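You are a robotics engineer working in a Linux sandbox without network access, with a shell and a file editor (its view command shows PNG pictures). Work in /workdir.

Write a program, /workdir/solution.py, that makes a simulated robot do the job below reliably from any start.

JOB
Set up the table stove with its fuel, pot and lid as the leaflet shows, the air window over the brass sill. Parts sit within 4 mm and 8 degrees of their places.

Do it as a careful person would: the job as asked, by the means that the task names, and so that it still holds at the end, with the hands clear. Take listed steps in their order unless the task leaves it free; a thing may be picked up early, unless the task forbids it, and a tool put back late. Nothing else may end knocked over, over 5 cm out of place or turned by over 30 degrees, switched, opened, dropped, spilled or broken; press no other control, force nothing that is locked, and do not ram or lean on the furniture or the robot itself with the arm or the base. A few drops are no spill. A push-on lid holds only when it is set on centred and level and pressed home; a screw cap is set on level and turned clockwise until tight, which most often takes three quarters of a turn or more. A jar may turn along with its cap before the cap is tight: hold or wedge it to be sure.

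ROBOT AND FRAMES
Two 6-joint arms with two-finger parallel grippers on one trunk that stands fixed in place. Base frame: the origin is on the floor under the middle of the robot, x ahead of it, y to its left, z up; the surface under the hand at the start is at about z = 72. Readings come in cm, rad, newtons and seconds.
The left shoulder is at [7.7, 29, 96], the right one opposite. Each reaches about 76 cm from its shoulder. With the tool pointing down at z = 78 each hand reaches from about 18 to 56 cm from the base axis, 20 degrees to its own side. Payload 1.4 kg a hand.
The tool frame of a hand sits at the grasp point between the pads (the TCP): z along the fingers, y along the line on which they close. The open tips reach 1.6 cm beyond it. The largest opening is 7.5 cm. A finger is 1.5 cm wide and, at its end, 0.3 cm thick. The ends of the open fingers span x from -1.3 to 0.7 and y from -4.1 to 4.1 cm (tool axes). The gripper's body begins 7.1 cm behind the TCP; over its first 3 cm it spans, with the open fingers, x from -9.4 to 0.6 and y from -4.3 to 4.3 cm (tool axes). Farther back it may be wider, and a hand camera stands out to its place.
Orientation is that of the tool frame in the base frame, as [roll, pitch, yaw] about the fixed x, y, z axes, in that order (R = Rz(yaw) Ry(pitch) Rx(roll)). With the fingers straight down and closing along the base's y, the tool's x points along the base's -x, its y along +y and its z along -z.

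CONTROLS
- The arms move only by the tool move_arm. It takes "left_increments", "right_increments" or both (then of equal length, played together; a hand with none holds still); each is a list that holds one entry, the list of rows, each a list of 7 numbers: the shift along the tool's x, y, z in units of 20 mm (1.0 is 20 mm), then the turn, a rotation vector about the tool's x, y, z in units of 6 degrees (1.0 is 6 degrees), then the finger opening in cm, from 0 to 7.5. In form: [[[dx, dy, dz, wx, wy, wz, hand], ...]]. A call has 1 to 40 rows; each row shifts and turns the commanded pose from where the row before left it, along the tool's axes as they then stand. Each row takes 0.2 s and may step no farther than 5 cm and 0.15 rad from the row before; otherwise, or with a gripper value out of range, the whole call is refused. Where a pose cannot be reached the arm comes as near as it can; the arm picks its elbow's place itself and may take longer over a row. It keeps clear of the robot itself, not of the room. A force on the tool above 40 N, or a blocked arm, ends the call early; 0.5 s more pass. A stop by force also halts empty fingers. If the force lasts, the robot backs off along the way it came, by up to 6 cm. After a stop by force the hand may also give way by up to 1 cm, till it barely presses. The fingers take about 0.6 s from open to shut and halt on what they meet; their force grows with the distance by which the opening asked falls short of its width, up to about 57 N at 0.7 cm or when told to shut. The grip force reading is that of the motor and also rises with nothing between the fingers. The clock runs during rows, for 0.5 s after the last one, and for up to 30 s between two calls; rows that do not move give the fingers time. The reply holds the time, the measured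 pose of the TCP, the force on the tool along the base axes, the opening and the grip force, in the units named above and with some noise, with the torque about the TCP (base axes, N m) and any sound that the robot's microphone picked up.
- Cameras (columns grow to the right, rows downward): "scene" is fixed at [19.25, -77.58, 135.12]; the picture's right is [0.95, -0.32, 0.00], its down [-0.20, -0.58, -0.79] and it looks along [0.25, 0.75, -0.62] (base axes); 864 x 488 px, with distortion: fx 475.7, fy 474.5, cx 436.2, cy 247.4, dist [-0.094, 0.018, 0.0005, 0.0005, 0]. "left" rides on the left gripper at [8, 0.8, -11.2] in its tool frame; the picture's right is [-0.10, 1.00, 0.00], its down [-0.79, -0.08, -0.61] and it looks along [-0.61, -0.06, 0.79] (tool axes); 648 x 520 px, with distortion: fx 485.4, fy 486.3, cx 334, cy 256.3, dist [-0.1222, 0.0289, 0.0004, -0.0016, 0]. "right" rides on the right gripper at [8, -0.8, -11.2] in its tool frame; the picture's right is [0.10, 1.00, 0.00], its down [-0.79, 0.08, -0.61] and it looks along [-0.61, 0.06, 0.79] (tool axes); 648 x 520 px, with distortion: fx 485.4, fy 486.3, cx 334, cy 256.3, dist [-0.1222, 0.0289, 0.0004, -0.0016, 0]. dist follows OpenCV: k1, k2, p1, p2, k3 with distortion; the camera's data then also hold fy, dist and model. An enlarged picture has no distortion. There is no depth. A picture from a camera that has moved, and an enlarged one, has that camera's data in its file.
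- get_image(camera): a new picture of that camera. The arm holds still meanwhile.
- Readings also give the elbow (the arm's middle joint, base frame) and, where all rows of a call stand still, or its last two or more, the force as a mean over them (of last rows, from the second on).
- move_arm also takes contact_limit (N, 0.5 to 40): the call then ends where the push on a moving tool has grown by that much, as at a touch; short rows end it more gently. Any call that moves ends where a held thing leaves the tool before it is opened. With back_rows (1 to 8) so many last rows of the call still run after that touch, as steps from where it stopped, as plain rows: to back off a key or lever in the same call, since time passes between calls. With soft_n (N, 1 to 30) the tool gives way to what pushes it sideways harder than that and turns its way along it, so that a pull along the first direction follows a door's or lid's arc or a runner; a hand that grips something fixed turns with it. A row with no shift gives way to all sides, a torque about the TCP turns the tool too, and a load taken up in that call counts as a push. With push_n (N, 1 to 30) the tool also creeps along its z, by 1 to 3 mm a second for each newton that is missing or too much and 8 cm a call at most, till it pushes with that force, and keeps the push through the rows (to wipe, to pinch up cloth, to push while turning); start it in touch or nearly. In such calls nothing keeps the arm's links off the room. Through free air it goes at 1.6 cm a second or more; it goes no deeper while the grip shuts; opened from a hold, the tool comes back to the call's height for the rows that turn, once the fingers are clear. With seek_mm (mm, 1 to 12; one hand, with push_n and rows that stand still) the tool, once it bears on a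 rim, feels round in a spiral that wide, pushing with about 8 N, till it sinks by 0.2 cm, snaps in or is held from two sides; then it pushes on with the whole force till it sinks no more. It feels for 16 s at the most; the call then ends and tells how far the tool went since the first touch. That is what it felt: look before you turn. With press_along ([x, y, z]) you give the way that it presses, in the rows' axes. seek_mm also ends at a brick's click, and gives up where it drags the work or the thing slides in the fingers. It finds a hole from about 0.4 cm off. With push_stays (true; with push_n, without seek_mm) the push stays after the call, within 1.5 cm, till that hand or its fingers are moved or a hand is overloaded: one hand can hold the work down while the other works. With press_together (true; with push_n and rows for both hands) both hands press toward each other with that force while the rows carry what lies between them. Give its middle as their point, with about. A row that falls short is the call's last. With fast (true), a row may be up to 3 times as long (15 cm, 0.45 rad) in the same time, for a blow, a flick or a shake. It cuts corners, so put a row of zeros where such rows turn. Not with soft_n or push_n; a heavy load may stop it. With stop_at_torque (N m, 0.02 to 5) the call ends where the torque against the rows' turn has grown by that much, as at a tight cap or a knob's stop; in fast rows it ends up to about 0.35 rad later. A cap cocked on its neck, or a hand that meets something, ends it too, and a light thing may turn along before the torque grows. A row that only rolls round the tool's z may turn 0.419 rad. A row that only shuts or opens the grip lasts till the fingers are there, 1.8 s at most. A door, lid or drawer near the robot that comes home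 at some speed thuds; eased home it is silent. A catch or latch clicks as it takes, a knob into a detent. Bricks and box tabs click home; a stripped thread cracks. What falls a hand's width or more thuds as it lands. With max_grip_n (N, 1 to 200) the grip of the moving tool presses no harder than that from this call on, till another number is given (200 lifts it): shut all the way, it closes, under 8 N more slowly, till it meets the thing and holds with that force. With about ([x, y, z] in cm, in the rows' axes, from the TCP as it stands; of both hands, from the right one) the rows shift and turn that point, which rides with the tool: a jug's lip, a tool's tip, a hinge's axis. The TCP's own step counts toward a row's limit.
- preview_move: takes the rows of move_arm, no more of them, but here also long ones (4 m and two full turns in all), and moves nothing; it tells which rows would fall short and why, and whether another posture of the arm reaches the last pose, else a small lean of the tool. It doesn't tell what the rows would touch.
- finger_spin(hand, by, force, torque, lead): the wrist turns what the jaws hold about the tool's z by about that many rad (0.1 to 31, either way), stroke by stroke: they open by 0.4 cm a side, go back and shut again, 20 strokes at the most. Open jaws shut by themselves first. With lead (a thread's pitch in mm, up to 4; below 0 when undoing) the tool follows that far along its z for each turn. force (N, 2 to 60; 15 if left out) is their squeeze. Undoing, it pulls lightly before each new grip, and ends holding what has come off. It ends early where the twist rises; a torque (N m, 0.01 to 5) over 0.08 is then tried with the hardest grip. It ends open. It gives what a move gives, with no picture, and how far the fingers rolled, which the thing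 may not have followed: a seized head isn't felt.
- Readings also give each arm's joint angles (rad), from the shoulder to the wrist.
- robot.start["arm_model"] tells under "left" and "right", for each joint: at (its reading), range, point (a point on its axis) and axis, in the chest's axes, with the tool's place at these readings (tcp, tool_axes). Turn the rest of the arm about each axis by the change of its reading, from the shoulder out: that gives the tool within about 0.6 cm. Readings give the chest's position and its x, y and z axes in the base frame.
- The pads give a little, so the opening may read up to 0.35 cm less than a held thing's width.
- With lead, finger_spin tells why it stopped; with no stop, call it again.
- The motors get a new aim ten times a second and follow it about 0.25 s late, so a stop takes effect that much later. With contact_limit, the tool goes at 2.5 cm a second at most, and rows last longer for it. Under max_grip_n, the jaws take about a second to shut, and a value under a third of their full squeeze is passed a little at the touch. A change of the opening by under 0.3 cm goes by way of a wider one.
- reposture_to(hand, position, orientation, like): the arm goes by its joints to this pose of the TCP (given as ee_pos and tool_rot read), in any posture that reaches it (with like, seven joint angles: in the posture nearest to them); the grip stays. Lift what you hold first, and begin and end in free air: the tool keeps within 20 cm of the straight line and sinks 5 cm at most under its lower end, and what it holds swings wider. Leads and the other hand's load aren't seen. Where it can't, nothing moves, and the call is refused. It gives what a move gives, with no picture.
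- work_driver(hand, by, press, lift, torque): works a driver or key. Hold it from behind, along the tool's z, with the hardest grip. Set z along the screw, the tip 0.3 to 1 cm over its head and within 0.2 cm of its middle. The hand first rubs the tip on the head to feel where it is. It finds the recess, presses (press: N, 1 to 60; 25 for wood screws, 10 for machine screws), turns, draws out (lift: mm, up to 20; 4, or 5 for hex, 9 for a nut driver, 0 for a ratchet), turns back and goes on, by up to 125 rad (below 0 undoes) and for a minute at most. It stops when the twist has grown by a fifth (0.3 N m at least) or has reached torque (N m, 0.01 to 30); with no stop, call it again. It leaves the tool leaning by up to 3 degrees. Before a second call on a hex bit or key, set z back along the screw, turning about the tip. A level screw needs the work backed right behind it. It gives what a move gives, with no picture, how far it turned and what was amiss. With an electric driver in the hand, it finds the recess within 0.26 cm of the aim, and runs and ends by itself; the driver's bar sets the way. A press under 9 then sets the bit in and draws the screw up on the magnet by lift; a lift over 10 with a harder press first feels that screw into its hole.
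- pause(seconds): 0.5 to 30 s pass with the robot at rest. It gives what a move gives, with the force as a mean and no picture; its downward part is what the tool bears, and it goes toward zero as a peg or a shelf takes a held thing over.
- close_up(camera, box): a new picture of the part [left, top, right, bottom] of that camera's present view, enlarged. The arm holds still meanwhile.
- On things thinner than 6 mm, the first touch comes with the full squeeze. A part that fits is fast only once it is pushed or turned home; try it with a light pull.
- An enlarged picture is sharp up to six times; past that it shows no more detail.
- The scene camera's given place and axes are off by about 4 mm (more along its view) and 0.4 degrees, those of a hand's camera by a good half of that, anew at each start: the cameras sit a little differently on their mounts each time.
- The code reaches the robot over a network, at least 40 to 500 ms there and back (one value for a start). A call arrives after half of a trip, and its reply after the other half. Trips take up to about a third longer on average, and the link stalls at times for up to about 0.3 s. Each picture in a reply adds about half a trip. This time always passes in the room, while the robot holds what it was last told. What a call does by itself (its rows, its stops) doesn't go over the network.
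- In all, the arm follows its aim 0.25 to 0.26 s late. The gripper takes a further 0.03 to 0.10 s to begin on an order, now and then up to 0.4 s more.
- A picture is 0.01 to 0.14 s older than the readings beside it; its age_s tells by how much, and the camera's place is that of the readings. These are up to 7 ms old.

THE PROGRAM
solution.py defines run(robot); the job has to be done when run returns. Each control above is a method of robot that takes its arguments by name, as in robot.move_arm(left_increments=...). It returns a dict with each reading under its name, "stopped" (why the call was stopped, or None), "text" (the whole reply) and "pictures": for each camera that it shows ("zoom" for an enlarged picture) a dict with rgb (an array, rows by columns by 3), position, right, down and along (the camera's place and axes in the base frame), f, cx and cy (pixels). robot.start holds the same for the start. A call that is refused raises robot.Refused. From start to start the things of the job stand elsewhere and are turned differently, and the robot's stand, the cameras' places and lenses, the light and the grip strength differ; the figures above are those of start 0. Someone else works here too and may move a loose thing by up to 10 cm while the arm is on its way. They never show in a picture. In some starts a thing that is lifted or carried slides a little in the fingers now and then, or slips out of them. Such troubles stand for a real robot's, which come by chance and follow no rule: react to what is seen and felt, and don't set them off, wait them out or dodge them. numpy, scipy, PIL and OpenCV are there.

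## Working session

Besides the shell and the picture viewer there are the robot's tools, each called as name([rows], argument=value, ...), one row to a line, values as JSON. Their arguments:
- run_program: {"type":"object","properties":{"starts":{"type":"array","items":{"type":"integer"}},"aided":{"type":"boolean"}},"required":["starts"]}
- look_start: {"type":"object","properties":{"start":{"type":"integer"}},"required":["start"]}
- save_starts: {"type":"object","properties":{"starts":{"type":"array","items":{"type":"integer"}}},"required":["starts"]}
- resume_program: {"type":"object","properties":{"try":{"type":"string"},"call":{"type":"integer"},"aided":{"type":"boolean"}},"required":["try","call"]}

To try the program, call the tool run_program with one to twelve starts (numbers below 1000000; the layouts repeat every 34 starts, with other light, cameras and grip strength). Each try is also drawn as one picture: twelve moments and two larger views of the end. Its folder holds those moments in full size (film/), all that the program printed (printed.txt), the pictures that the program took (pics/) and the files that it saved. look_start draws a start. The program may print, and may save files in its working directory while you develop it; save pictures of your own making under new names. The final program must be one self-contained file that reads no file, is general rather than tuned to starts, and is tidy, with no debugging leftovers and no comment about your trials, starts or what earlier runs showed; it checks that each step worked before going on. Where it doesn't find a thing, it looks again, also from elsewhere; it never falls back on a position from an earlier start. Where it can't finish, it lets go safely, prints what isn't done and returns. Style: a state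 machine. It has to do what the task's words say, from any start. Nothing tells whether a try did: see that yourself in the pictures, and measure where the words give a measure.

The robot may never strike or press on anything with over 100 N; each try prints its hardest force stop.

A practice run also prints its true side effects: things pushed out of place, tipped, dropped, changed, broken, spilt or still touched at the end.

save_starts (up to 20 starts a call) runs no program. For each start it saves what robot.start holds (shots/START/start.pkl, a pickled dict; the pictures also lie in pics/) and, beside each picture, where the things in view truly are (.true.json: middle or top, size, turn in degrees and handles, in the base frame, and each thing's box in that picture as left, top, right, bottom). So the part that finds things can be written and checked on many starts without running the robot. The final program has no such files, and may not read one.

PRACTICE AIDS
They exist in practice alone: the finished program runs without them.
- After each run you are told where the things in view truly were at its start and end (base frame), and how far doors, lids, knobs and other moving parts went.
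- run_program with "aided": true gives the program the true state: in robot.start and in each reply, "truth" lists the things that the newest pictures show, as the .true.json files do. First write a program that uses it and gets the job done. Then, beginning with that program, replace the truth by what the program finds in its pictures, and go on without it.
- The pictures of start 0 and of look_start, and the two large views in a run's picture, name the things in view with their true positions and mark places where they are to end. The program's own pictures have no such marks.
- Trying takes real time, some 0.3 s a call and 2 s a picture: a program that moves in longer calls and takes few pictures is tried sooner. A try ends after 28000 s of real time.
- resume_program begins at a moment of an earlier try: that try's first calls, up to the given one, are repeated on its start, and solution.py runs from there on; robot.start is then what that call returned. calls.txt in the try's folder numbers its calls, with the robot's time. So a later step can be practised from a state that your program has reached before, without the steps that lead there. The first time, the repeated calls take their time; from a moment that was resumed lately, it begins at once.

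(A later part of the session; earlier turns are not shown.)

```bash
cd /workdir; cat dev/src/0_head.py dev/src/b_shape.py dev/src/c_view.py
```

```text
"""Sets up the table stove as its leaflet shows: pan, cup, tablet, stove, trivet, pot and lid.

The parts are found by fitting their edges to the pictures. A Kalman filter keeps their poses, and
with them the errors of the arms and cameras. For each part a state machine finds it, plans a grip,
carries it over its seat, lines it up under the eye of the other hand, lowers it and checks it.
Lengths are in cm, angles in rad.
"""
import itertools
from contextlib import suppress
from dataclasses import dataclass
from enum import Enum, auto
from functools import cached_property

import cv2
import numpy as np
from scipy.spatial import ConvexHull
from scipy.spatial.transform import Rotation



# --------------------------------------------------------------------------------------
# Solids and the edges they show to a camera
# --------------------------------------------------------------------------------------

EDGE_SPACING = 0.35
SIDE_NORMALS = ring(1, 0)
ROOF_NORMALS = np.vstack([ring(np.cos(angle), np.sin(angle)) for angle in (30 * DEG, 60 * DEG)] + [Z])


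class Convex:
    """A convex solid, given by its corners; its edges are rounded by `radius`."""

    def __init__(self, corners, radius=0.0):
        self.corners, self.radius = np.asarray(corners, float), radius
        self.planes = np.unique(np.round(ConvexHull(self.corners).equations, 6) + 0.0, axis=0)

    def distance(self, points):
        return (points @ self.planes[:, :3].T + self.planes[:, 3]).max(axis=-1)

    def hides(self, eye, points, grow=0.0):
        start = self.planes[:, :3] @ eye + self.planes[:, 3] - grow
        slope = (points - eye) @ self.planes[:, :3].T
        crossing = -start / np.where(np.abs(slope) < 1e-9, 1e-9, slope)
        enter = np.where(slope <= -1e-9, crossing, 0).max(axis=1)
        leave = np.where(slope > -1e-9, crossing, 1).min(axis=1)
        return np.maximum(enter, 0) < np.minimum(leave, 1)

    def edges(self):
        """Rows of point, the two face normals, the rounding, and whether it shows as a crease."""
        on_plane = np.abs(self.corners @ self.planes[:, :3].T + self.planes[:, 3]) < 1e-4
        rows = []
        for i, j in itertools.combinations(range(len(self.planes)), 2):
            ends = self.corners[on_plane[:, i] & on_plane[:, j]]
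            if len(ends) == 2:
                count = max(1, int(round(length(ends[1] - ends[0]) / EDGE_SPACING)))
                rows += [np.r_[ends[0] + (ends[1] - ends[0]) * (k + 0.5) / count,
                               self.planes[i, :3], self.planes[j, :3], self.radius, 1] for k in range(count)]
        return np.array(rows)

    def outline(self, eye):
        return np.zeros((0, 3)), np.zeros((0, 3)), np.zeros((0, 3))


def solid(corners, quarter=0, radius=0.0):
    return Convex(np.array(corners, float) @ np.round(turn(Z * quarter * np.pi / 2)).T, radius)


def block(xs, ys, zs, quarter=0, radius=0.0):
    return solid(grid(xs, ys, zs), quarter, radius)


class Lathe:
    """A solid of revolution; the profile runs counter-clockwise in (radius, height)."""

    def __init__(self, profile, smooth=()):
        self.profile, self.smooth = np.array(profile, float), smooth
        self.steps = np.roll(self.profile, -1, axis=0) - self.profile
        self.normals = unit(np.c_[self.steps[:, 1], -self.steps[:, 0]])

    def distance(self, points):
        flat = np.stack([length(points[..., :2]), points[..., 2]], axis=-1)[..., None, :]
        rel = flat - self.profile
        along = np.clip((rel * self.steps).sum(-1) / (self.steps ** 2).sum(-1), 0, 1)
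        gap = length(rel - along[..., None] * self.steps).min(axis=-1)
        rise = np.where(self.steps[:, 1] == 0, 1e-12, self.steps[:, 1])
        level = rel[..., 1] / rise
        crossings = ((level >= 0) & (level < 1) & (level * self.steps[:, 0] > rel[..., 0])).sum(axis=-1)
        return np.where(crossings % 2 == 1, -gap, gap)

    def hides(self, eye, points, grow=0.0):
        ray, hidden = points - eye, np.zeros(len(points), bool)
        for (radius, height), (out, up) in zip(self.profile, self.steps):
            if abs(up) < 1e-6:
                t = (height - eye[2]) / (ray[:, 2] + 1e-12)
                reached = length(eye[:2] + t[:, None] * ray[:, :2])
                hidden |= (t > 0) & (t < 1) & (np.abs(reached - radius - out / 2) < abs(out) / 2 + grow)
                continue
            start, rate = radius + out / up * (eye[2] - height), out / up * ray[:, 2]
            a = (ray[:, :2] ** 2).sum(1) - rate ** 2 + 1e-12
            b = ray[:, :2] @ eye[:2] - start * rate
            square = b * b - a * (eye[:2] @ eye[:2] - start ** 2)
            for sign in (-1, 1):
                t = (-b + sign * np.sqrt(np.maximum(square, 0))) / a
                level = (eye[2] + t * ray[:, 2] - height) / up
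                hidden |= (square > 0) & (t > 0) & (t < 1) & (level >= 0) & (level <= 1)
        return hidden

    def edges(self):
        rows = []
        for i, (radius, height) in enumerate(self.profile):
            if radius > 0:
                count = int(np.clip(2 * np.pi * radius / EDGE_SPACING * 1.3, 16, 110))
                angle = 2 * np.pi * (np.arange(count) + 0.5) / count
                radial = np.c_[np.cos(angle), np.sin(angle), 0 * angle]
                sides = [radial * out + Z * up for out, up in self.normals[[i - 1, i]]]
                rows.append(np.c_[radial * radius + Z * height, sides[0], sides[1],
                                  np.zeros(count), np.full(count, i not in self.smooth)])
        return np.vstack(rows)

    def outline(self, eye):
        """Points, directions and outward normals where the round walls turn away from the eye."""
        rows = []
        for (radius, height), step, (out, up) in zip(self.profile, self.steps, self.normals):
            cos = (out * radius + up * (height - eye[2])) / (out * length(eye[:2]) + 1e-9)
            if out < 0.2 or abs(cos) >= 1:
                continue
            count = max(1, int(round(length(step) / EDGE_SPACING * 1.3)))
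            for sign in (-1, 1):
                angle = np.arctan2(eye[1], eye[0]) + sign * np.arccos(cos)
                radial = np.array([np.cos(angle), np.sin(angle), 0])
                direction = radial * step[0] + Z * step[1]
                rows += [np.r_[radial * radius + Z * height + direction * (k + 0.5) / count,
                               unit(direction), radial * out + Z * up] for k in range(count)]
        rows = np.array(rows).reshape(-1, 9)
        return rows[:, :3], rows[:, 3:6], rows[:, 6:]


class Shape:
    """A union of solids, standing on z = 0."""

    def __init__(self, solids):
        self.solids = solids
        rows = []
        for piece in solids:
            row = piece.edges()
            others = [other for other in solids if other is not piece]
            if others:
                # Where solids meet, an edge is buried, flush, or turned into an inside corner.
                first, second = row[:, 3:6], row[:, 6:9]
                cos = (first * second).sum(1)[:, None]
                past = unit(first - cos * second), unit(second - cos * first)
                filled = [np.min([other.distance(row[:, :3] + 0.02 * way) for other in others], axis=0) < 0
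                          for way in (first + second, 0.5 * first - past[1], 0.5 * second - past[0],
                                      past[0] - 0.1 * second, past[1] - 0.1 * first)]
                corner = filled[0] & (filled[1] != filled[2])
                row[corner, 9] = 0
                row[corner & filled[1], 3:6] *= -1
                row[corner & filled[2], 6:9] *= -1
                row = row[corner | ~np.any(filled, axis=0)]
            rows.append(row)
        self.rows = np.vstack(rows)
        self.points = self.rows[:, :3]
        self.height = self.points[:, 2].max()
        self.radius = length(self.points[:, :2]).max()
        self.middle = (self.points.min(axis=0) + self.points.max(axis=0)) / 2
        self.half_size = self.points.max(axis=0) - self.middle
        self.extent = length(self.points - self.middle).max()

    def distance(self, points):
        """How far the points lie outside; for those well away, a lower bound."""
        gap = length(np.maximum(np.abs(points - self.middle) - self.half_size, 0))
        near = gap < 5
        if near.any():
            exact = np.min([piece.distance(points[near]) for piece in self.solids], axis=0)
            gap[near] = np.where(gap[near] > 0, np.maximum(gap[near], exact), exact)
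        return gap

    def roof(self, points, grow):
        """How far the points must rise to leave the shape's hull, grown by `grow`."""
        sides, roofs = ((self.points @ normals.T).max(axis=0) + grow[..., None] - points @ normals.T
                        for normals in (SIDE_NORMALS, ROOF_NORMALS))
        return np.where(sides.min(axis=-1) > 0, (roofs / ROOF_NORMALS[:, 2]).min(axis=-1), 0)

    def hides(self, eye, points, grow=0.0):
        hidden = passes_through(eye, points, self.middle[None], self.extent + grow)
        if hidden.any():
            hidden[hidden] = np.any([piece.hides(eye, points[hidden], grow) for piece in self.solids], axis=0)
        return hidden

    def edges_from(self, eye):
        """Points and directions of the edges that the eye can see."""
        first, second = self.rows[:, 3:6], self.rows[:, 6:9]
        sight = unit(eye - self.points)
        facing = (first * sight).sum(1)[:, None], (second * sight).sum(1)[:, None]
        contour = facing[0] * facing[1] < 0
        outward = unit(np.where(contour, first * np.abs(facing[1]) + second * np.abs(facing[0]), first + second))
        probe = self.points + 0.02 * unit(first + second)
        point = self.points + self.rows[:, 9:10] * (outward - first - second)
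        keep = contour[:, 0] | (self.rows[:, 10] > 0) & (facing[0][:, 0] > 0)
        found = [(point[keep], unit(np.cross(first, second))[keep], probe[keep])]
        for piece in self.solids:
            point, direction, outward = piece.outline(eye)
            found.append((point, direction, point + 0.02 * outward))
        point, direction, probe = (np.concatenate(column) for column in zip(*found))
        seen = ~self.hides(eye, probe + 0.02 * unit(eye - probe))
        return point[seen], direction[seen]


def passes_through(eye, points, centres, radii):
    """Whether the line from the eye to each point meets one of these balls."""
    rays, centres = points - eye, centres - eye
    squared = (rays ** 2).sum(1)[:, None]
    along = rays @ centres.T
    share = np.clip(along / squared, 0, 1)
    return ((centres ** 2).sum(1) - 2 * share * along + share ** 2 * squared < radii ** 2).any(axis=1)


# --------------------------------------------------------------------------------------
# Pictures, and the fit of a shape's edges to one
# --------------------------------------------------------------------------------------

DIRECTIONS = 8
HALF_CONTRAST = 0.03


def camera_pose(picture):
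    axes = np.array([picture["right"], picture["down"], picture["along"]]).T
    return pose(Rotation.from_matrix(axes).as_matrix(), picture["position"])


class View:
    """A picture without its lens distortion."""

    def __init__(self, picture):
        rgb = np.ascontiguousarray(picture["rgb"])
        self.f, self.centre = picture["f"], np.array([picture["cx"], picture["cy"]])
        self.valid = np.ones(rgb.shape[:2], np.uint8)
        if picture.get("dist") is not None:
            border = 24
            lens = np.array([[self.f, 0, self.centre[0]], [0, picture["fy"], self.centre[1]], [0, 0, 1]])
            self.centre = self.centre + border
            ideal = np.array([[self.f, 0, self.centre[0]], [0, self.f, self.centre[1]], [0, 0, 1]])
            size = (rgb.shape[1] + 2 * border, rgb.shape[0] + 2 * border)
            maps = cv2.initUndistortRectifyMap(lens, np.array(picture["dist"], float), None, ideal, size, cv2.CV_32FC1)
            rgb = cv2.remap(rgb, *maps, cv2.INTER_CUBIC, borderMode=cv2.BORDER_REPLICATE)
            self.valid = cv2.remap(self.valid, *maps, cv2.INTER_NEAREST)
        self.valid = cv2.erode(self.valid, np.ones((5, 5), np.uint8), borderValue=0) > 0
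        self.tone = cv2.GaussianBlur(np.log(rgb.astype(np.float32) + 25), (0, 0), 0.7)
        self.told = camera_pose(picture)

    def project(self, spots):
        return spots[..., :2] / np.maximum(spots[..., 2:], 0.5) * self.f + self.centre

    def indices(self, spots):
        """Rows and columns of these points in the camera's axes. The picture's rim is never valid."""
        pixels = np.clip(self.project(spots) + 0.5, 0, np.array(self.valid.shape[::-1]) - 1).astype(int)
        return pixels[..., 1], pixels[..., 0]

    def shows(self, spots):
        return self.valid[self.indices(spots)] & (spots[..., 2] > 1)

    @cached_property
    def edge_maps(self):
        """For ever coarser cells: whether an edge of each direction passes nearby, less the clutter around."""
        dx, dy = cv2.Sobel(self.tone, -1, 1, 0, scale=1 / 8), cv2.Sobel(self.tone, -1, 0, 1, scale=1 / 8)
        cos, sin = (dx * dx - dy * dy).sum(-1), 2 * (dx * dy).sum(-1)
        power = np.hypot(cos, sin) + 1e-9
        strength = self.valid * power / (power + HALF_CONTRAST ** 2)
        angles = np.arange(DIRECTIONS, dtype=np.float32) * np.float32(2 * np.pi / DIRECTIONS)
        agreement = (cos / power)[..., None] * np.cos(angles) + (sin / power)[..., None] * np.sin(angles)
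        layer = np.clip(2.2 * agreement - 1, 0, 1) * strength[..., None]
        maps = []
        for _ in range(6):
            layer = cv2.dilate(layer, np.ones((3, 3)) if not maps else np.ones((2, 2)))
            near = cv2.GaussianBlur(layer, (0, 0), 0.9)
            maps.append(near - 0.6 * cv2.blur(near, (11, 11)))
            layer = np.ascontiguousarray(np.pad(layer, ((0, 1), (0, 1), (0, 0)), "edge")[1::2, 1::2])
        return maps

    def contrast(self, pixels, normals, reach):
        """How fast the colour changes along each normal, at whole pixels out to `reach` both ways."""
        steps = np.arange(-reach - 1, reach + 2)[None, :, None] * normals[:, None, :]
        along = normals[:, ::-1] * [1.5, -1.5]
        profile = 0
        for side in (-1, 0, 1):
            spots = ((pixels + side * along)[:, None, :] + steps).astype(np.float32)
            profile = profile + cv2.remap(self.tone, spots[..., 0], spots[..., 1], cv2.INTER_LINEAR,
                                          borderMode=cv2.BORDER_REPLICATE) / 3
        return length(profile[:, 2:] - profile[:, :-2]) / 2


def image_edges(view, relative, points, directions):
    """Pixels and normals of edge points, and how a small move of the shape shifts them along the normals."""
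    spots, along = apply(relative, points), directions @ relative[:3, :3].T
    pixels = view.project(spots)
    normals = unit((view.project(spots + 0.01 * along) - pixels)[:, ::-1] * [1, -1])
    depth = np.maximum(spots[:, 2:], 0.5)
    push = np.c_[normals, -(normals * spots[:, :2]).sum(1) / depth[:, 0]] * view.f / depth @ relative[:3, :3]
    return pixels, normals, np.c_[push, np.cross(points, push)]


def contrast_peaks(contrast, most=6):
    """Offsets (pixels) and weights of the strongest edges along each normal."""
    left, middle, right = contrast[:, :-2], contrast[:, 1:-1], contrast[:, 2:]
    strength = np.where((middle > left) & (middle >= right), middle ** 2, 0)
    offset = np.arange(middle.shape[1]) - (middle.shape[1] - 1) / 2
    offset = offset + np.clip(0.5 * (left - right) / (left - 2 * middle + right - 1e-9), -0.5, 0.5)
    best = np.argsort(-strength, axis=1)[:, :most]
    strength = np.take_along_axis(strength, best, 1)
    return np.take_along_axis(offset, best, 1), strength / (strength + HALF_CONTRAST ** 2)


@dataclass
class Match:
    """A shape's pose in a camera's axes, and what the picture says for it."""
    pose: np.ndarray
    score: float = 0.0
    share: float = 0.0
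    weight: np.ndarray = None
    pull: np.ndarray = None


class EdgeFit:
    """Fits a shape to a view. `hidden` tells which points in the camera's axes other things cover.

    With a `box`, only the edges inside it count.
    """

    FEWEST_POINTS = 14

    def __init__(self, view, shape, hidden, box=None):
        self.view, self.shape, self.hidden, self.box = view, shape, hidden, box

    def visible(self, relative):
        points, directions = self.shape.edges_from(inverse(relative)[:3, 3])
        spots = apply(relative, points)
        seen = self.view.shows(spots)
        if self.box:
            seen &= np.all((points > self.box[0]) & (points < self.box[1]), axis=1)
        seen[seen] = ~self.hidden(spots[seen])
        return points[seen], directions[seen], seen.mean() if seen.any() else 0.0

    def match(self, start, doubt):
        """The best pose near `start`, which has the covariance `doubt`."""
        points, directions, share = self.visible(start)
        if len(points) < self.FEWEST_POINTS:
            return Match(start, share=share)
        pick = np.linspace(0, len(points) - 1, min(len(points), 150)).astype(int)
        result = Match(self.search(start, doubt, points[pick], directions[pick]))
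        for widths in ((2.0, 1.6, 1.3, 1.0), (1.3, 1.0, 1.0, 1.0)):
            result = self.refine(result.pose, start, np.linalg.inv(doubt), widths)
        return result

    def search(self, start, doubt, points, directions):
        """Lets a swarm of poses climb from the coarse edge maps to the fine ones."""
        random, root = np.random.default_rng(0), np.linalg.cholesky(doubt)
        _, normals, slopes = image_edges(self.view, start, points, directions)
        bins = np.round(np.arctan2(normals[:, 1], normals[:, 0]) * DIRECTIONS / np.pi).astype(int) % DIRECTIONS
        effect = root.T @ slopes.T @ slopes @ root / len(points)
        coarsest = int(np.clip(np.log2(np.sqrt(np.trace(effect)) / 2 + 1e-9), 0, len(self.view.edge_maps) - 1))
        swarm, scatter = np.zeros((1, 6)), 1.3 * np.eye(6)
        for level in (coarsest, *range(coarsest, -1, -1), 0):
            count = 1500 if len(swarm) == 1 else 600
            young = swarm[random.integers(len(swarm), size=count)] + random.normal(size=(count, 6)) @ scatter.T
            swarm = np.vstack([swarm, young])
            steps = swarm @ root.T
            turns = start[:3, :3] @ Rotation.from_rotvec(steps[:, 3:]).as_matrix()
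            rows, columns = self.view.indices(points @ turns.transpose(0, 2, 1) + apply(start, steps[:, :3])[:, None])
            scores = self.view.edge_maps[level][rows >> level, columns >> level, bins].mean(axis=1)
            swarm = swarm[np.argsort(0.002 * (swarm ** 2).sum(1) - scores)[:25]]
            scatter = np.linalg.cholesky(np.linalg.inv(np.eye(6) + effect / (0.6 * 2 ** level) ** 2))
        return start @ nudge(root @ swarm[0])

    def refine(self, relative, start, firmness, widths):
        """Draws the edge points to the nearby peaks of contrast."""
        points, directions, share = self.visible(relative)
        if len(points) < self.FEWEST_POINTS:
            return Match(relative, share=share)
        pixels, normals, slopes = image_edges(self.view, relative, points, directions)
        blur = np.maximum(0.9, 0.025 * self.view.f / apply(relative, points)[:, 2:])
        reach = int(4 + 5 * np.median(blur))
        offsets, weights = contrast_peaks(self.view.contrast(pixels, normals, reach))
        home, step = difference(relative, start), np.zeros(6)
        for width in widths:
            votes = weights * np.exp(-0.5 * ((offsets - slopes @ step[:, None]) / (width * blur)) ** 2)
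            votes /= (votes.sum(1, keepdims=True) + 0.1) * (width * blur) ** 2 * max(1, len(points) / 60)
            weight, pull = slopes.T @ (slopes * votes.sum(1, keepdims=True)), slopes.T @ (votes * offsets).sum(1)
            step = np.linalg.solve(weight + firmness, pull + firmness @ home)
        hits = (weights * np.exp(-0.5 * ((offsets - slopes @ step[:, None]) / (1.3 * blur)) ** 2)).max(axis=1)
        chance = np.minimum(1, weights.sum(1) * 1.3 * blur[:, 0] * np.sqrt(2 * np.pi) / (2 * reach - 1))
        return Match(relative @ nudge(step), (hits - 0.5 * chance).mean(), share, weight, pull - weight @ step)
```

```bash
cd /workdir; cat dev/src/a_kin.py dev/src/d_arm.py; cat dev/tail.py; cat dev/summ.py
```

```text
# --------------------------------------------------------------------------------------
# Poses (4 x 4 matrices, cm and rad)
# --------------------------------------------------------------------------------------

X, Y, Z = np.eye(3)
DEG = np.pi / 180


def pose(rot=None, pos=(0, 0, 0)):
    out = np.eye(4)
    if rot is not None:
        out[:3, :3] = rot
    out[:3, 3] = pos
    return out


def turn(vector):
    return cv2.Rodrigues(np.asarray(vector, float))[0]


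def turn_vector(rot):
    return Rotation.from_matrix(rot).as_rotvec()


def shift(vector):
    return pose(None, vector)


def upright(x, y, z, yaw):
    return pose(turn(Z * yaw), (x, y, z))


def inverse(frame):
    return np.linalg.inv(frame)


def apply(frame, points):
    return np.asarray(points) @ frame[:3, :3].T + frame[:3, 3]


def nudge(step):
    return pose(turn(step[3:]), step[:3])


def difference(first, second):
    """The shift and turn from one pose to another, in the axes of the first."""
    rel = inverse(first) @ second
    return np.r_[rel[:3, 3], turn_vector(rel[:3, :3])]


def adjoint(frame):
    """Carries a small shift and turn out of the axes of this pose into those of its parent."""
    rot = frame[:3, :3]
    return np.block([[rot, np.cross(frame[:3, 3], rot.T).T], [np.zeros((3, 3)), rot]])


def yaw_of(frame):
    return np.arctan2(frame[1, 0] - frame[0, 1], frame[0, 0] + frame[1, 1])


def lean_of(frame):
    return np.arccos(np.clip(frame[2, 2], -1, 1))


def nearest_turn(frames, frame):
    return max(frames, key=lambda other: (other[:3, :3] * frame[:3, :3]).sum())


def wrap(angle, period=2 * np.pi):
    return (angle + period / 2) % period - period / 2


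def unit(vectors):
    return vectors / (np.linalg.norm(vectors, axis=-1, keepdims=True) + 1e-12)


def length(vectors):
    return np.linalg.norm(vectors, axis=-1)


def ring(radius, height, count=16):
    angles = 2 * np.pi * np.arange(count) / count
    return np.c_[radius * np.cos(angles), radius * np.sin(angles), np.full(count, height)]


def grid(xs, ys, zs):
    return np.array(list(itertools.product(xs, ys, zs)), float)


def spread(sideways, upward, lean, yaw):
    """The covariance of a pose with these standard deviations."""
    return np.diag(np.array([sideways, sideways, upward, lean, lean, yaw]) ** 2)


# --------------------------------------------------------------------------------------
# Arm kinematics. Joints: base yaw, shoulder, elbow, wrist pitch, wrist swing, roll
# --------------------------------------------------------------------------------------

SHOULDER_OUT, UPPER_ARM, FOREARM, WRIST_DROP = 2.0, 26.4, np.array([24.5, 6.0]), 7.4
TCP_FROM_WRIST = np.array([4.4, 0.0, 16.63])
TOOL_DOWN = np.diag([-1.0, 1.0, -1.0])
JOINT_SLOTS = [0, 1, 3, 4, 5, 6]


class Kinematics:
    def __init__(self, model, chest):
        self.origin = np.array([*model["point"][0][:2], model["point"][1][2]]) + np.round(chest, 1)
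        self.sign = np.sign(model["axis"][0][2])
        self.limits = np.array(model["range"])[JOINT_SLOTS]

    def frames(self, q):
        """Points on the six joint axes, their directions, and the tool's pose."""
        base = turn(Z * self.sign * q[0])
        shoulder = self.origin + base @ X * SHOULDER_OUT
        elbow = shoulder + base @ turn(Y * q[1]) @ Z * UPPER_ARM
        knuckle = elbow + base @ turn(Y * (q[1] + q[2] - np.pi / 2)) @ [FOREARM[0], 0, FOREARM[1]]
        pitched = base @ turn(Y * (q[1] + q[2] + q[3] - np.pi))
        wrist = knuckle - pitched @ Z * WRIST_DROP
        swung = pitched @ turn(-X * self.sign * (q[4] - np.pi / 2))
        rot = swung @ turn(-Z * self.sign * q[5]) @ TOOL_DOWN
        points = np.array([self.origin, shoulder, elbow, knuckle, wrist, wrist])
        axes = np.array([Z * self.sign, base @ Y, base @ Y, base @ Y,
                         -self.sign * pitched @ X, -self.sign * swung @ Z])
        return points, axes, pose(rot, wrist + rot @ TCP_FROM_WRIST)

    def forward(self, q):
        return self.frames(q)[2]

    def jacobian(self, q):
        """Shift of the TCP and turn of the tool (base axes) for each joint."""
        points, axes, tool = self.frames(q)
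        return np.vstack([np.cross(axes, tool[:3, 3] - points).T, axes.T])

    def screws(self, q):
        """The same for the point that rides with the tool and now lies at the base frame's origin."""
        points, axes, _ = self.frames(q)
        return np.vstack([np.cross(points, axes).T, axes.T])

    def solve(self, tools):
        """Joint angles for one tool pose or a stack of them; NaN where out of reach."""
        rot = tools[..., :3, :3] @ TOOL_DOWN
        wrist = tools[..., :3, 3] - tools[..., :3, :3] @ TCP_FROM_WRIST - self.origin
        yaw = np.arctan2(wrist[..., 1], wrist[..., 0])
        cos, sin = np.cos(yaw)[..., None], np.sin(yaw)[..., None]
        outward = cos * rot[..., 0, :] + sin * rot[..., 1, :]
        sideways = cos * rot[..., 1, :] - sin * rot[..., 0, :]
        pitch = np.arctan2(outward[..., 2], rot[..., 2, 2])
        swing = -np.arcsin(np.clip(sideways[..., 2], -1, 1))
        roll = np.arctan2(sideways[..., 0], sideways[..., 1])
        out = length(wrist[..., :2]) - SHOULDER_OUT + WRIST_DROP * np.sin(pitch)
        up = wrist[..., 2] + WRIST_DROP * np.cos(pitch)
        forearm = length(FOREARM)
        with np.errstate(invalid="ignore"):
            bend = np.arccos((out ** 2 + up ** 2 - UPPER_ARM ** 2 - forearm ** 2) / (2 * UPPER_ARM * forearm))
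        shoulder = np.arctan2(out, up) - np.arctan2(forearm * np.sin(bend), UPPER_ARM + forearm * np.cos(bend))
        elbow = bend + np.arctan2(FOREARM[1], FOREARM[0])
        return np.stack([self.sign * yaw, shoulder, elbow, pitch + np.pi - shoulder - elbow,
                         np.pi / 2 - self.sign * swing, -self.sign * roll], axis=-1)

    def margin(self, q):
        """How far (rad) the joints stay from their ends and the elbow from being straight."""
        low = self.limits[:, 0].copy()
        low[2] = 0.45
        room = np.minimum(q - low, self.limits[:, 1] - q).min(axis=-1)
        return np.where(np.isnan(room), -1.0, room)

    def strain(self, q):
        """A cost that grows toward the ends of the joints' ranges, and is infinite at them."""
        margin = self.margin(q)
        return np.where(margin > 0.08, 4 * np.exp(-margin / 0.2) + 0.3 * (q[..., 4] - np.pi / 2) ** 2, np.inf)


def tool_pose(point, heading, tilt, bank=0.0):
    """The tool with its camera behind `heading` and its fingers leaning that way by `tilt`."""
    return pose(turn(Z * heading) @ turn(X * bank) @ turn(-Y * tilt) @ TOOL_DOWN, point)


# --------------------------------------------------------------------------------------
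# The robot's body, as solids for what it hides and as balls for what it may touch
# --------------------------------------------------------------------------------------

OPEN = 7.5
FINGER = np.array([(1.6, 0.45, -0.8, 0.27), (-1.45, 0.7, -2.95, 0.6), (-5.2, 0.7, -5.4, 2.17),
                   (-6.4, 0.7, -7.0, 2.7)])  # cross-sections: z, near x, far x, thickness
FINGER_TIPS = np.array([(x, 0, FINGER[0, 0]) for x in FINGER[0, 1:3]])
PALM = Shape([block((-9.4, 1.0), (-6, 6), (-10, -6.4))])
TRUNK = [(Shape([block((-8, 15.5), (-43, 43), (79.6, 85.2))]), np.eye(4)),
         *((Shape([Lathe([(0, 0), (3.8, 0), (3.8, 17), (0, 17)])]), shift((7.7, y, 85))) for y in (-29, 29))]
GUARDED = np.array([(x, side * y, z, radius) for side in (-1, 1) for x, y, z, radius in (
    (-0.2, 3, 0.8, 2.0), (-1.7, 3.5, -3.9, 4.0), (-8.2, 4.9, -5.5, 2.4), (-7.8, 4.7, -9, 2.6), (-4.5, 0, -13, 3.6),
    (8.5, 0.5, -11.9, 2.5))])  # balls round the hand, which the robot keeps off its trunk


def finger_solids(width, sections=FINGER):
    return [Convex([(x, side * (width / 2 + y), z) for z, near, far, thickness in pair
                    for x in (near, far) for y in (0, thickness)])
            for side in (-1, 1) for pair in zip(sections, sections[1:])]


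def finger_outline(width):
    """The fingers with only those edges that stand out against the background."""
    shape = Shape(finger_solids(width, FINGER[:3]))
    shape.rows = shape.rows[shape.points[:, 2] > FINGER[2, 0] + 0.2] * np.r_[np.ones(10), 0]
    shape.points = shape.rows[:, :3]
    return shape


def hand_balls(width):
    """Rows of centre and radius, in the tool's axes."""
    balls = []
    for z in (1.4, 0.6, -0.4, -1.5, -2.8, -4.2, -5.8):
        near, far, thickness = (np.interp(-z, -FINGER[:, 0], column) for column in FINGER.T[1:])
        balls += [(x, side * (width + thickness) / 2, z, thickness / 2)
                  for x in np.linspace(far + thickness / 2, near - thickness / 2, 4) for side in (-1, 1)]
    balls += [(x, y, -8.3, 2) for x in (-8, -4.4, -0.8) for y in (-4, -1.3, 1.3, 4)]
    balls += [(-4.4, 0, z, 3.6) for z in (-12, -15)] + [(x, 0, -12.5, 1.3) for x in (0.5, 3, 5.5)]
    return np.array(balls + [(8.5, 0, -11.9, 2.7)])


def moved(frame, balls):
    return np.c_[apply(frame, balls[:, :3]), balls[:, 3]]


def link_balls(kin, q):
    points = kin.frames(q)[0]
    centres = np.vstack([np.linspace(points[i], points[i + 1], count) for i, count in ((1, 7), (2, 7), (3, 3))])
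    return np.c_[centres, np.full(len(centres), 5.0)]


# --------------------------------------------------------------------------------------
# One arm: moves in joint space, with the friction and the load's sag led ahead
# --------------------------------------------------------------------------------------

STIFFNESS = np.array([80.0, 80.0, 80.0, 10.0, 10.0, 10.0])
DEAD_BAND = np.array([0.007, 0.026, 0.019, 0.021, 0.019, 0.015])
SCATTER = np.diag(np.array([0.003, 0.006, 0.006, 0.007, 0.006, 0.005]) ** 2)
WIND_UP = np.array([0.45, 0.05, 0.05, 0.045, 0.13, 0.09])


class Interrupted(Exception):
    """A move did not go as it was told."""


class Arm:
    """Its angles `q` are those of the joint readings, which differ from the true ones by a few degrees."""

    def __init__(self, robot, side):
        self.robot, self.side = robot, side
        self.kin = Kinematics(robot.start["arm_model"][side], robot.start["chest position"])
        self.friction, self.doubt = np.ones(6), None
        self.opening, self.weight, self.weight_at = OPEN, 0.0, np.zeros(3)
        self.command, self.aim = self.motor_angles(robot.start), None
        self.read(robot.start)

    def motor_angles(self, reply):
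        """The joint readings, sharpened by the finer reading of the TCP."""
        q = np.array(reply[self.side + "_joint angles"])[JOINT_SLOTS]
        tool, lever = self.kin.forward(q), self.kin.jacobian(q)[:3]
        gain = lever.T @ np.linalg.inv(lever @ lever.T + np.eye(3) * (0.012 / 0.0006) ** 2)
        return q + gain @ (reply[self.side + "_ee_pos"] - tool[:3, 3])

    def band(self, q):
        """How far each joint trails its command. The shoulder's friction grows with its load."""
        reach = length(self.kin.frames(q)[0][4, :2] - self.kin.origin[:2])
        return DEAD_BAND * self.friction * np.r_[1, reach / 40, np.ones(4)]

    def read(self, reply):
        self.motors = self.motor_angles(reply)
        self.q = self.motors - WIND_UP * np.clip(self.command - self.motors, -1.5 * DEAD_BAND, 1.5 * DEAD_BAND)
        self.width = reply[self.side + "_width"]

    def rest(self, q):
        """The command under which the joints at q bear their load and no friction."""
        jacobian, lever = self.kin.jacobian(q), self.kin.forward(q)[:3, :3] @ self.weight_at
        return q + self.weight * np.r_[Z, np.cross(lever, Z)] @ jacobian / 100 / STIFFNESS

    def send(self, commands, **options):
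        rows, aim, self.aim = [], self.kin.forward(self.command), None
        for command in commands:
            goal = self.kin.forward(command)
            step = difference(aim, goal)
            for left in range(int(max(length(step[:3]) / 4.5, length(step[3:]) / 0.14)) + 1, 0, -1):
                step = difference(aim, goal) / left
                aim = aim @ nudge(step)
                rows.append([*(step[:3] / 2), *(step[3:] / (6 * DEG)), self.opening])
        for first in range(0, len(rows), 40):
            reply = self.robot.move_arm(**{self.side + "_increments": [rows[first:first + 40]]}, **options)
            trouble = reply["stopped"] or next((reply[key] for key in reply if "out of reach" in key), None)
            self.command = self.motor_angles(reply) if trouble else commands[-1]
            self.read(reply)
            if trouble:
                self.set_doubt(np.diag(self.band(self.q) ** 2))
                raise Interrupted(trouble)

    def set_doubt(self, scatter):
        """Rows only add to the commanded pose, so an error in it stays with all later ones."""
        self.doubt = self.kin.screws(self.q) @ scatter @ self.kin.screws(self.q).T

    def learn(self, miss):
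        """Takes the miss of a move through free air as a hint of where the motors really aim."""
        screws = self.kin.screws(self.q)
        doubt = np.linalg.solve(screws, np.linalg.solve(screws, self.doubt).T)
        gain = doubt @ np.linalg.inv(doubt + SCATTER)
        self.command = self.command + gain @ miss
        self.set_doubt(doubt - gain @ doubt + SCATTER / 50)

    def follow(self, path, relax=True):
        """Runs the joints through `path`, one entry a row, each led by its dead band."""
        at, way, commands = self.q if self.aim is None else self.aim, np.zeros(6), []
        for q in path:
            moves = np.abs(q - at) > np.where(way * (q - at) > 0, 0, 0.002)
            at, way = np.where(moves, q, at), np.where(moves, np.sign(q - at), way)
            commands.append(self.rest(at) + way * self.band(at))
        self.send(commands + commands[-1:] * 2 + [self.rest(at)] * relax)
        self.aim = None if relax else at

    def travel(self, path, speed):
        """Follows a path through free air at `speed` cm a row, easing in and out."""
        path = np.vstack([self.q, path])
        points = np.array([self.kin.forward(q)[:3, 3] for q in path])
        rows = np.maximum(length(np.diff(points, axis=0)) / speed, np.abs(np.diff(path, axis=0)).max(1) * 30 / speed)
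        marks = np.r_[0, np.cumsum(rows + 1e-6)]
        times = np.linspace(0, 1, int(1.3 * marks[-1]) + 4)[1:]
        times = marks[-1] * (times - 0.8 * np.sin(2 * np.pi * times) / (2 * np.pi))
        self.follow(np.array([np.interp(times, marks, column) for column in path.T]).T)
        miss = difference(self.kin.forward(self.q), self.kin.forward(path[-1]))
        if length(miss[:3]) > 3.0 or length(miss[3:]) > 10 * DEG:
            raise Interrupted(f"the {self.side} arm is held up")
        if marks[-1] > 2.5:
            self.learn(np.clip(self.q - path[-1], -2 * DEAD_BAND, 2 * DEAD_BAND))

    def relax(self):
        self.send([self.rest(self.q)])

    def grip(self, opening, force=200):
        self.opening = float(np.clip(opening, 0, OPEN))
        self.send([self.command] * 4, max_grip_n=force)

    def tune(self):
        """Rocks the joints in free air, to learn their dead bands and where the motors really aim."""
        centre, swing = self.rest(self.q), 2 * self.band(self.q)
        self.send([centre + swing * share for share in (-0.5, -1, -1, 0, 0.4, 0.6, 0.8, 1, 1, 1)])
        high = self.motors
        self.send([centre - swing * share for share in (0, 0.4, 0.6, 0.8, 1, 1, 1)])
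        self.friction = np.clip(self.friction * (1.75 - 0.75 * (high - self.motors) / swing), 0.6, 1.5)
        self.command = self.rest((high + self.motors) / 2) - swing
        self.set_doubt(2 * SCATTER)
        self.relax()


# ---- development recorder ----
import pickle, time, traceback, copy
np.set_printoptions(precision=2, suppress=True, linewidth=200)
NAMES={'slate stove base':'base','round ash pan':'pan','brass fire cup':'cup','blue fuel tablet':'tablet','clay stove':'stove','iron cross trivet':'trivet','black stew pot':'pot','wooden pot lid':'lid','leaflet':'leaflet'}
def _pack(reply):
    out=dict(reply); out.pop('text',None)
    out['pictures']={k:{**p,'rgb':cv2.imencode('.png',np.ascontiguousarray(p['rgb']))[1]} for k,p in (reply.get('pictures') or {}).items()}
    return out
class Recorder:
    def __init__(s,robot):
        s.robot,s.start,s.Refused=robot,robot.start,robot.Refused; s.log=[('start',{},_pack(robot.start))]; s.last=robot.start; s.truth={}; s.note(robot.start)
    def note(s,r):
        t=r.get('truth') or []
        if isinstance(t,dict): t=t.get('things',[])
        s.fresh={NAMES[x['name']]:x for x in t if x['name'] in NAMES}; s.truth.update(s.fresh)
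    def __getattr__(s,name):
        def call(**kw):
            try: r=getattr(s.robot,name)(**kw)
            except s.Refused as e: s.log.append((name,kw,str(e))); raise
            s.log.append((name,kw,_pack(r))); s.last=r if 't' in r else s.last; s.note(r)
            if r.get('stopped'): LOG('   STOP',r['stopped'],'')
            return r
        return call
LINES=[]
def LOG(*a): LINES.append(' '.join(str(x) for x in a)); ECHO and print(*a,flush=True)
ECHO=False
def _rel(job,rec):
    n=job.name; out=''
    if n in job.belief.links and n in rec.truth and 'base' in rec.truth:
        B=job.belief; c=apply(B.pose(n),Z*PARTS[n].shape.height/2); b=apply(B.pose('base'),Z*2.35)
        t,tb=np.array(rec.truth[n]['centre']),np.array(rec.truth['base']['centre'])
        out=' rel %s true %s tilt %.1f/%s'%(c-b,t-tb,lean_of(B.pose(n))/DEG,rec.truth[n]['tilt'])
    return out
def instrument(job,rec):
    t0=time.time()
    for st in State:
        nm='on_'+st.name.lower()
        if hasattr(job,nm):
            def wrap_(f=getattr(job,nm),st=st):
                LOG('%s %s call %d t=%.0f real=%.0f'%(st.name,[job.name] if job.name else [],len(rec.log)-1,rec.last['t'],time.time()-t0))
                try: r=f()
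                except Exception as e: LOG('  !!',type(e).__name__,e,traceback.format_exc() if isinstance(e,ValueError) else ''); raise
                if st is State.PLAN: LOG('  plan',job.plan.side,'cost %.2f'%job.plan.cost,'final',job.plan.final,'tilt %.0f'%(180-lean_of(job.plan.grip)/DEG),'goal',job.plan.goal[:3,3],'lean %.0f'%(lean_of(job.plan.goal)/DEG))
                if st is State.RECOVER and job.plan: LOG('  holding',job.holding,'seated',job.plan.seated,'goal',job.plan.goal[:3,3],*(['depth %.2f'%job.depth_of_grip()] if job.holding else []))
                if st is State.GRASP: LOG('  width',job.arm.width)
                if st is State.LIFT: LOG('  grip err',difference(job.plan.grip,inverse(job.belief.links[job.name])))
                if st in(State.SURVEY,): LOG('  '+' '.join('%s %s'%(n,np.r_[T[:2,3],yaw_of(T)/DEG].round(1)) for n,T in job.belief.things().items()),job.eyes.votes)
                return r
            setattr(job,nm,wrap_)
    study,track=job.eyes.study,job.eyes.track; scores=[]
    upd=job.belief.update
    def update(camera,view,name,match,extent): scores.append('%s%.2f/%.1f'%(name[:2],match.score,match.share)); return upd(camera,view,name,match,extent)
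    job.belief.update=update
    def study_(camera,picture,focus=()):
        scores.clear(); r=study(camera,picture,focus)
        LOG('   look',len(rec.log)-1,camera,'f%.0f'%picture['f'],' '.join(scores),'missing %s'%sorted(job.eyes.missing) if job.eyes.missing else '',_rel(job,rec) if job.plan and job.belief.parents.get(job.name) else '')
        HOOK(job,rec,camera,picture)
        return r
    job.eyes.study=study_
    off=job.offsets
    def offsets(goal):
        o=off(goal); LOG('   offs mean',o.mean(0),'max xy %.2f z %.2f..%.2f'%(length(o[:,:2]).max(),o[:,2].min(),o[:,2].max()),'trim',job.hands.trim[job.side]*1e3,'F',rec.last.get(job.side+'_ft_force')); return o
    job.offsets=offsets
    cd=job.hands.come_down
    def come_down(side,tool,*a,**k):
        cd(side,tool,*a,**k); LOG('   down miss',job.belief.pose(side)[:3,3]-tool[:3,3])
    job.hands.come_down=come_down
def HOOK(*a): pass
def run(robot):
    rec=Recorder(robot); job=Job(rec); instrument(job,rec)
    try: job.run()
    except Exception: print(traceback.format_exc())
    finally:
        open('log.txt','w').write('\n'.join(LINES)+'\n'); pickle.dump(rec.log,open('record.pkl','wb'))
import sys,re,glob
for f in sorted(sum((glob.glob(f'/workdir/runs/{a}*/log.txt') for a in sys.argv[1:]),[])):
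    out='';part=None;downs=0;t=0;last=''
    for l in open(f):
        m=re.match(r"([A-Z]+) \[(?:'(\w+)')?\] call (\d+) t=(\d+)",l)
        if m:
            if downs: out+=str(downs); downs=0
            if m[1]=='RELEASE' or m[1]=='ALIGN' and prev=='LOWER' or m[1]=='FIND' and prev=='CHECK': out+='(%s)'%last
            if m[2]!=part and m[1]!='SURVEY': out+='\n  %s@%s t%s:'%(m[2],m[3],m[4]); part=m[2]
            prev=m[1]; out+=' '+{'RELEASE':'rel','RECOVER':'RECOVER','RETIRE':'end'}.get(m[1],m[1][:2].lower())
        elif l.startswith('  plan'): w=l.split(); out+='[%s %s %s t%s]'%(w[1][0],w[3],'' if w[5]=='True' else 'RELAY',w[7])
        elif 'down miss' in l: downs+=1
        elif l.startswith('  !!'): out+=' !!'+l[5:90].strip()+'!!'
        elif 'offs mean' in l: m=re.search(r'max xy (\S+) z (\S+)\.\.(\S+)',l); last='%s %s'%(m[1],m[3])
    print(f.split('/')[-2]+out)
```

run_program(starts=[0,3,5,6], aided=true)

```text
start 0: the program ran to its end; ended at 754 s after 231 calls; force stops 0; side effects: none; picture: runs/019_start0/film.png
truly, at the start (base frame, cm): slate stove base middle [54.2, -3.2, 74.3], turned -78.0 degrees; round ash pan middle [33.0, 7.0, 72.9], turned -9.0 degrees; brass fire cup middle [43.1, 22.3, 73.5], turned -6.0 degrees; blue fuel tablet middle [44.1, 28.9, 73.2], turned -167.0 degrees; clay stove middle [57.2, 17.1, 76.1], turned -167.0 degrees; iron cross trivet middle [34.4, -11.0, 72.8], turned -52.0 degrees; black stew pot middle [55.4, -22.6, 74.9], turned -88.0 degrees; wooden pot lid middle [37.0, -33.4, 73.9], turned 121.0 degrees
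truly, at the end (base frame, cm): slate stove base middle [54.2, -3.2, 74.3], turned -78.0 degrees; round ash pan middle [54.2, -3.3, 74.5], turned -12.0 degrees; brass fire cup middle [54.3, -3.3, 76.9], turned 35.0 degrees; blue fuel tablet middle [53.1, 7.9, 73.9], turned -174.0 degrees; clay stove middle [57.2, 17.1, 76.1], turned -167.0 degrees; iron cross trivet middle [34.4, -11.0, 72.8], turned -52.0 degrees; black stew pot middle [55.4, -22.6, 74.9], turned -88.0 degrees; wooden pot lid middle [37.0, -33.4, 73.9], turned 121.0 degrees
Trouble in CARRY: injected drop
Not done: tablet, stove, trivet, pot, lid

start 3: the program ran to its end; ended at 1144 s after 417 calls; force stops 0; side effects: none; picture: runs/019_start3/film.png
truly, at the start (base frame, cm): slate stove base middle [42.0, -6.0, 74.3], turned -90.0 degrees; round ash pan middle [23.2, 8.1, 72.9], turned 49.0 degrees; brass fire cup middle [51.0, 10.2, 73.5], turned 119.0 degrees; blue fuel tablet middle [22.7, 23.0, 73.2], turned 161.0 degrees; clay stove middle [39.4, 20.8, 76.1], turned -97.0 degrees; iron cross trivet middle [24.7, -10.7, 72.8], turned 177.0 degrees; black stew pot middle [47.0, -25.0, 74.9], turned 76.0 degrees; wooden pot lid middle [26.1, -31.9, 73.9], turned -17.0 degrees; leaflet middle [70.7, -7.5, 85.3], turned -98.0 degrees
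truly, at the end (base frame, cm): slate stove base middle [42.0, -6.0, 74.3], turned -90.0 degrees; round ash pan middle [42.0, -6.0, 74.5], turned -145.0 degrees; brass fire cup middle [43.6, -3.5, 75.8], turned 106.0 degrees; blue fuel tablet middle [22.7, 23.0, 73.2], turned 161.0 degrees; clay stove middle [39.4, 20.8, 76.1], turned -97.0 degrees; iron cross trivet middle [24.7, -10.7, 72.8], turned 177.0 degrees; black stew pot middle [47.0, -25.0, 74.9], turned 76.0 degrees; wooden pot lid middle [26.1, -31.9, 73.9], turned -17.0 degrees
Trouble in CARRY: injected drop
Not done: cup, tablet, stove, trivet, pot, lid

start 5: the program ran to its end; ended at 835 s after 333 calls; force stops 0; side effects: none; picture: runs/019_start5/film.png
truly, at the start (base frame, cm): slate stove base middle [47.8, 2.5, 74.3], turned -96.0 degrees; round ash pan middle [27.9, 20.0, 72.9], turned 175.0 degrees; brass fire cup middle [31.6, 30.8, 73.5], turned 45.0 degrees; blue fuel tablet middle [27.3, 42.9, 73.2], turned -117.0 degrees; clay stove middle [43.2, 20.5, 76.1], turned -85.0 degrees; iron cross trivet middle [29.9, -0.5, 72.8], turned -54.0 degrees; black stew pot middle [52.3, -19.0, 74.9], turned -94.0 degrees; wooden pot lid middle [31.3, -21.7, 73.9], turned -111.0 degrees; leaflet middle [73.0, 6.9, 85.3], turned -93.0 degrees
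truly, at the end (base frame, cm): slate stove base middle [47.8, 2.5, 74.3], turned -96.0 degrees; round ash pan middle [47.8, 2.4, 74.5], turned 156.0 degrees; brass fire cup middle [47.8, 2.5, 76.9], turned 55.0 degrees; blue fuel tablet middle [47.8, 2.4, 78.6], turned -122.0 degrees; clay stove middle [47.8, 2.5, 77.7], turned -96.0 degrees; iron cross trivet middle [47.8, 2.6, 81.8], turned -6.0 degrees; black stew pot middle [52.2, -8.6, 77.5], turned -114.0 degrees; wooden pot lid middle [31.3, -21.7, 73.9], turned -111.0 degrees
Trouble in CARRY: injected drop
Not done: pot, lid

start 6: the program ran to its end; ended at 3226 s after 1215 calls; force stops 0; side effects: none; picture: runs/019_start6/film.png
truly, at the start (base frame, cm): slate stove base middle [43.7, 1.7, 74.3], turned -92.0 degrees; round ash pan middle [25.1, 19.7, 72.9], turned 178.0 degrees; brass fire cup middle [25.6, 30.8, 73.5], turned 173.0 degrees; blue fuel tablet middle [32.9, 38.8, 73.2], turned 73.0 degrees; clay stove middle [45.2, 22.5, 76.1], turned -104.0 degrees; iron cross trivet middle [25.0, 0.0, 72.8], turned -48.0 degrees; black stew pot middle [42.2, -22.2, 74.9], turned -75.0 degrees; wooden pot lid middle [24.6, -20.0, 73.9], turned 0.0 degrees; leaflet middle [66.4, -6.1, 85.3], turned -95.0 degrees
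truly, at the end (base frame, cm): slate stove base middle [43.7, 1.7, 74.3], turned -92.0 degrees; round ash pan middle [34.1, 11.9, 74.1], turned -176.0 degrees; brass fire cup middle [25.6, 30.8, 73.5], turned 173.0 degrees; blue fuel tablet middle [32.9, 38.8, 73.2], turned 73.0 degrees; clay stove middle [45.2, 22.5, 76.1], turned -104.0 degrees; iron cross trivet middle [25.0, 0.0, 72.8], turned -48.0 degrees; black stew pot middle [42.2, -22.2, 74.9], turned -75.0 degrees; wooden pot lid middle [24.6, -20.0, 73.9], turned 0.0 degrees
Trouble in CARRY: injected drop
Not done: pan, cup, tablet, stove, trivet, pot, lid
```

```bash
cd /workdir; grep -h -E "victims|!! DROP|!! LANDED" runs/019_start*/log.txt; python dev/summ.py 019 | cut -c1-400
```

```text
  victims {'tablet', 'lid', 'pot', 'stove'}
  !! DROP tablet at 7.3 from axis, height 8.2
  !! LANDED [('tablet', [53.1, 7.9, 73.9], 90)]
  victims {'tablet', 'stove', 'cup'}
  !! DROP cup at 2.9 from axis, height 7.5
  !! LANDED [('cup', [43.6, -3.5, 75.8], 9)]
  victims {'pot', 'lid'}
  !! DROP pot at 6.5 from axis, height 12.9
  !! LANDED [('pot', [52.2, -8.6, 77.5], 53)]
  victims {'pan', 'cup', 'lid'}
  !! DROP pan at 11.6 from axis, height 6.5
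  !! LANDED [('pan', [34.1, 11.9, 74.1], 17)]
019_start0 wa su fi
  pan@11 t30: pl[r 0.44  t30] re gr1 li ca al6 lo(0.09 0.01) rel ch(0.09 0.01) fi
  cup@47 t122: pl[l 0.99  t35] re gr1 li ca al6 lo(0.07 0.03) rel ch(0.07 0.03) fi
  tablet@83 t217: pl[l 0.78  t35] re gr2 li ca !!DROP tablet at 7.3 from axis, height 8.2!! !!LANDED [('tablet', [53.1, 7.9, 73.9], 90)]!! !!Interrupted injected drop!! RECOVER fi end
019_start3 wa su fi
  pan@11 t29: pl[r 2.37  t20] re gr1 li ca al4 lo(0.09 -0.10) rel ch(0.09 -0.10) fi
  cup@48 t107: pl[l 0.48  t20] re gr3 li ca !!DROP cup at 2.9 from axis, height 7.5!! !!LANDED [('cup', [43.6, -3.5, 75.8], 9)]!! !!Interrupted injected drop!! RECOVER fi pl[r 0.51  t20] re fi pl[r 0.49  t20] re fi pl[r 0.49  t20] re fi pl[r 0.49  t20] re fi pl[r 0.48  t20] re fi pl[r 0.48  t20] re fi pl[r 0.48  t20] re fi pl[r 0.48  t20] re fi pl[r 0.48  t20] re fi pl[r 0.48  t20] re fi pl[r 0.49
019_start5 wa su fi
  pan@13 t34: pl[r 0.46  t30] re gr1 li ca al4 lo(0.04 0.01) rel ch(0.04 0.01) fi
  cup@48 t104: pl[l 0.51  t20] re gr1 li ca al5 lo(0.05 0.05) rel ch(0.05 0.05) fi
  tablet@83 t176: pl[l 0.45  t20] re gr1 li ca al5 lo(0.14 0.03) rel ch(0.14 0.03) fi
  stove@120 t252: pl[l 0.23  t20] re gr1 li ca al4 lo(0.09 0.04) rel ch(0.09 0.04) fi
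  trivet@153 t316: pl[l 0.35  t20] re gr1 li ca al3 lo(0.08 0.06) rel ch(0.08 0.06) fi
  pot@186 t378: pl[r 0.30  t25] re gr1 li ca !!DROP pot at 6.5 from axis, height 12.9!! !!LANDED [('pot', [52.2, -8.6, 77.5], 53)]!! !!Interrupted injected drop!! RECOVER fi end
019_start6 wa su fi
  pan@11 t28: pl[r 0.73  t25] re gr1 li ca !!DROP pan at 11.6 from axis, height 6.5!! !!LANDED [('pan', [34.1, 11.9, 74.1], 17)]!! !!Interrupted injected drop!! RECOVER fi pl[l 0.45  t20] re fi pl[l 0.43  t20] re fi pl[l 0.44  t20] re fi pl[l 0.44  t20] re fi pl[l 0.43  t20] re fi pl[l 0.43  t20] re fi pl[l 0.43  t20] re fi pl[l 0.43  t20] re fi pl[l 0.43  t20] re fi pl[l 0.43  t20] re fi pl[l 0.4
```

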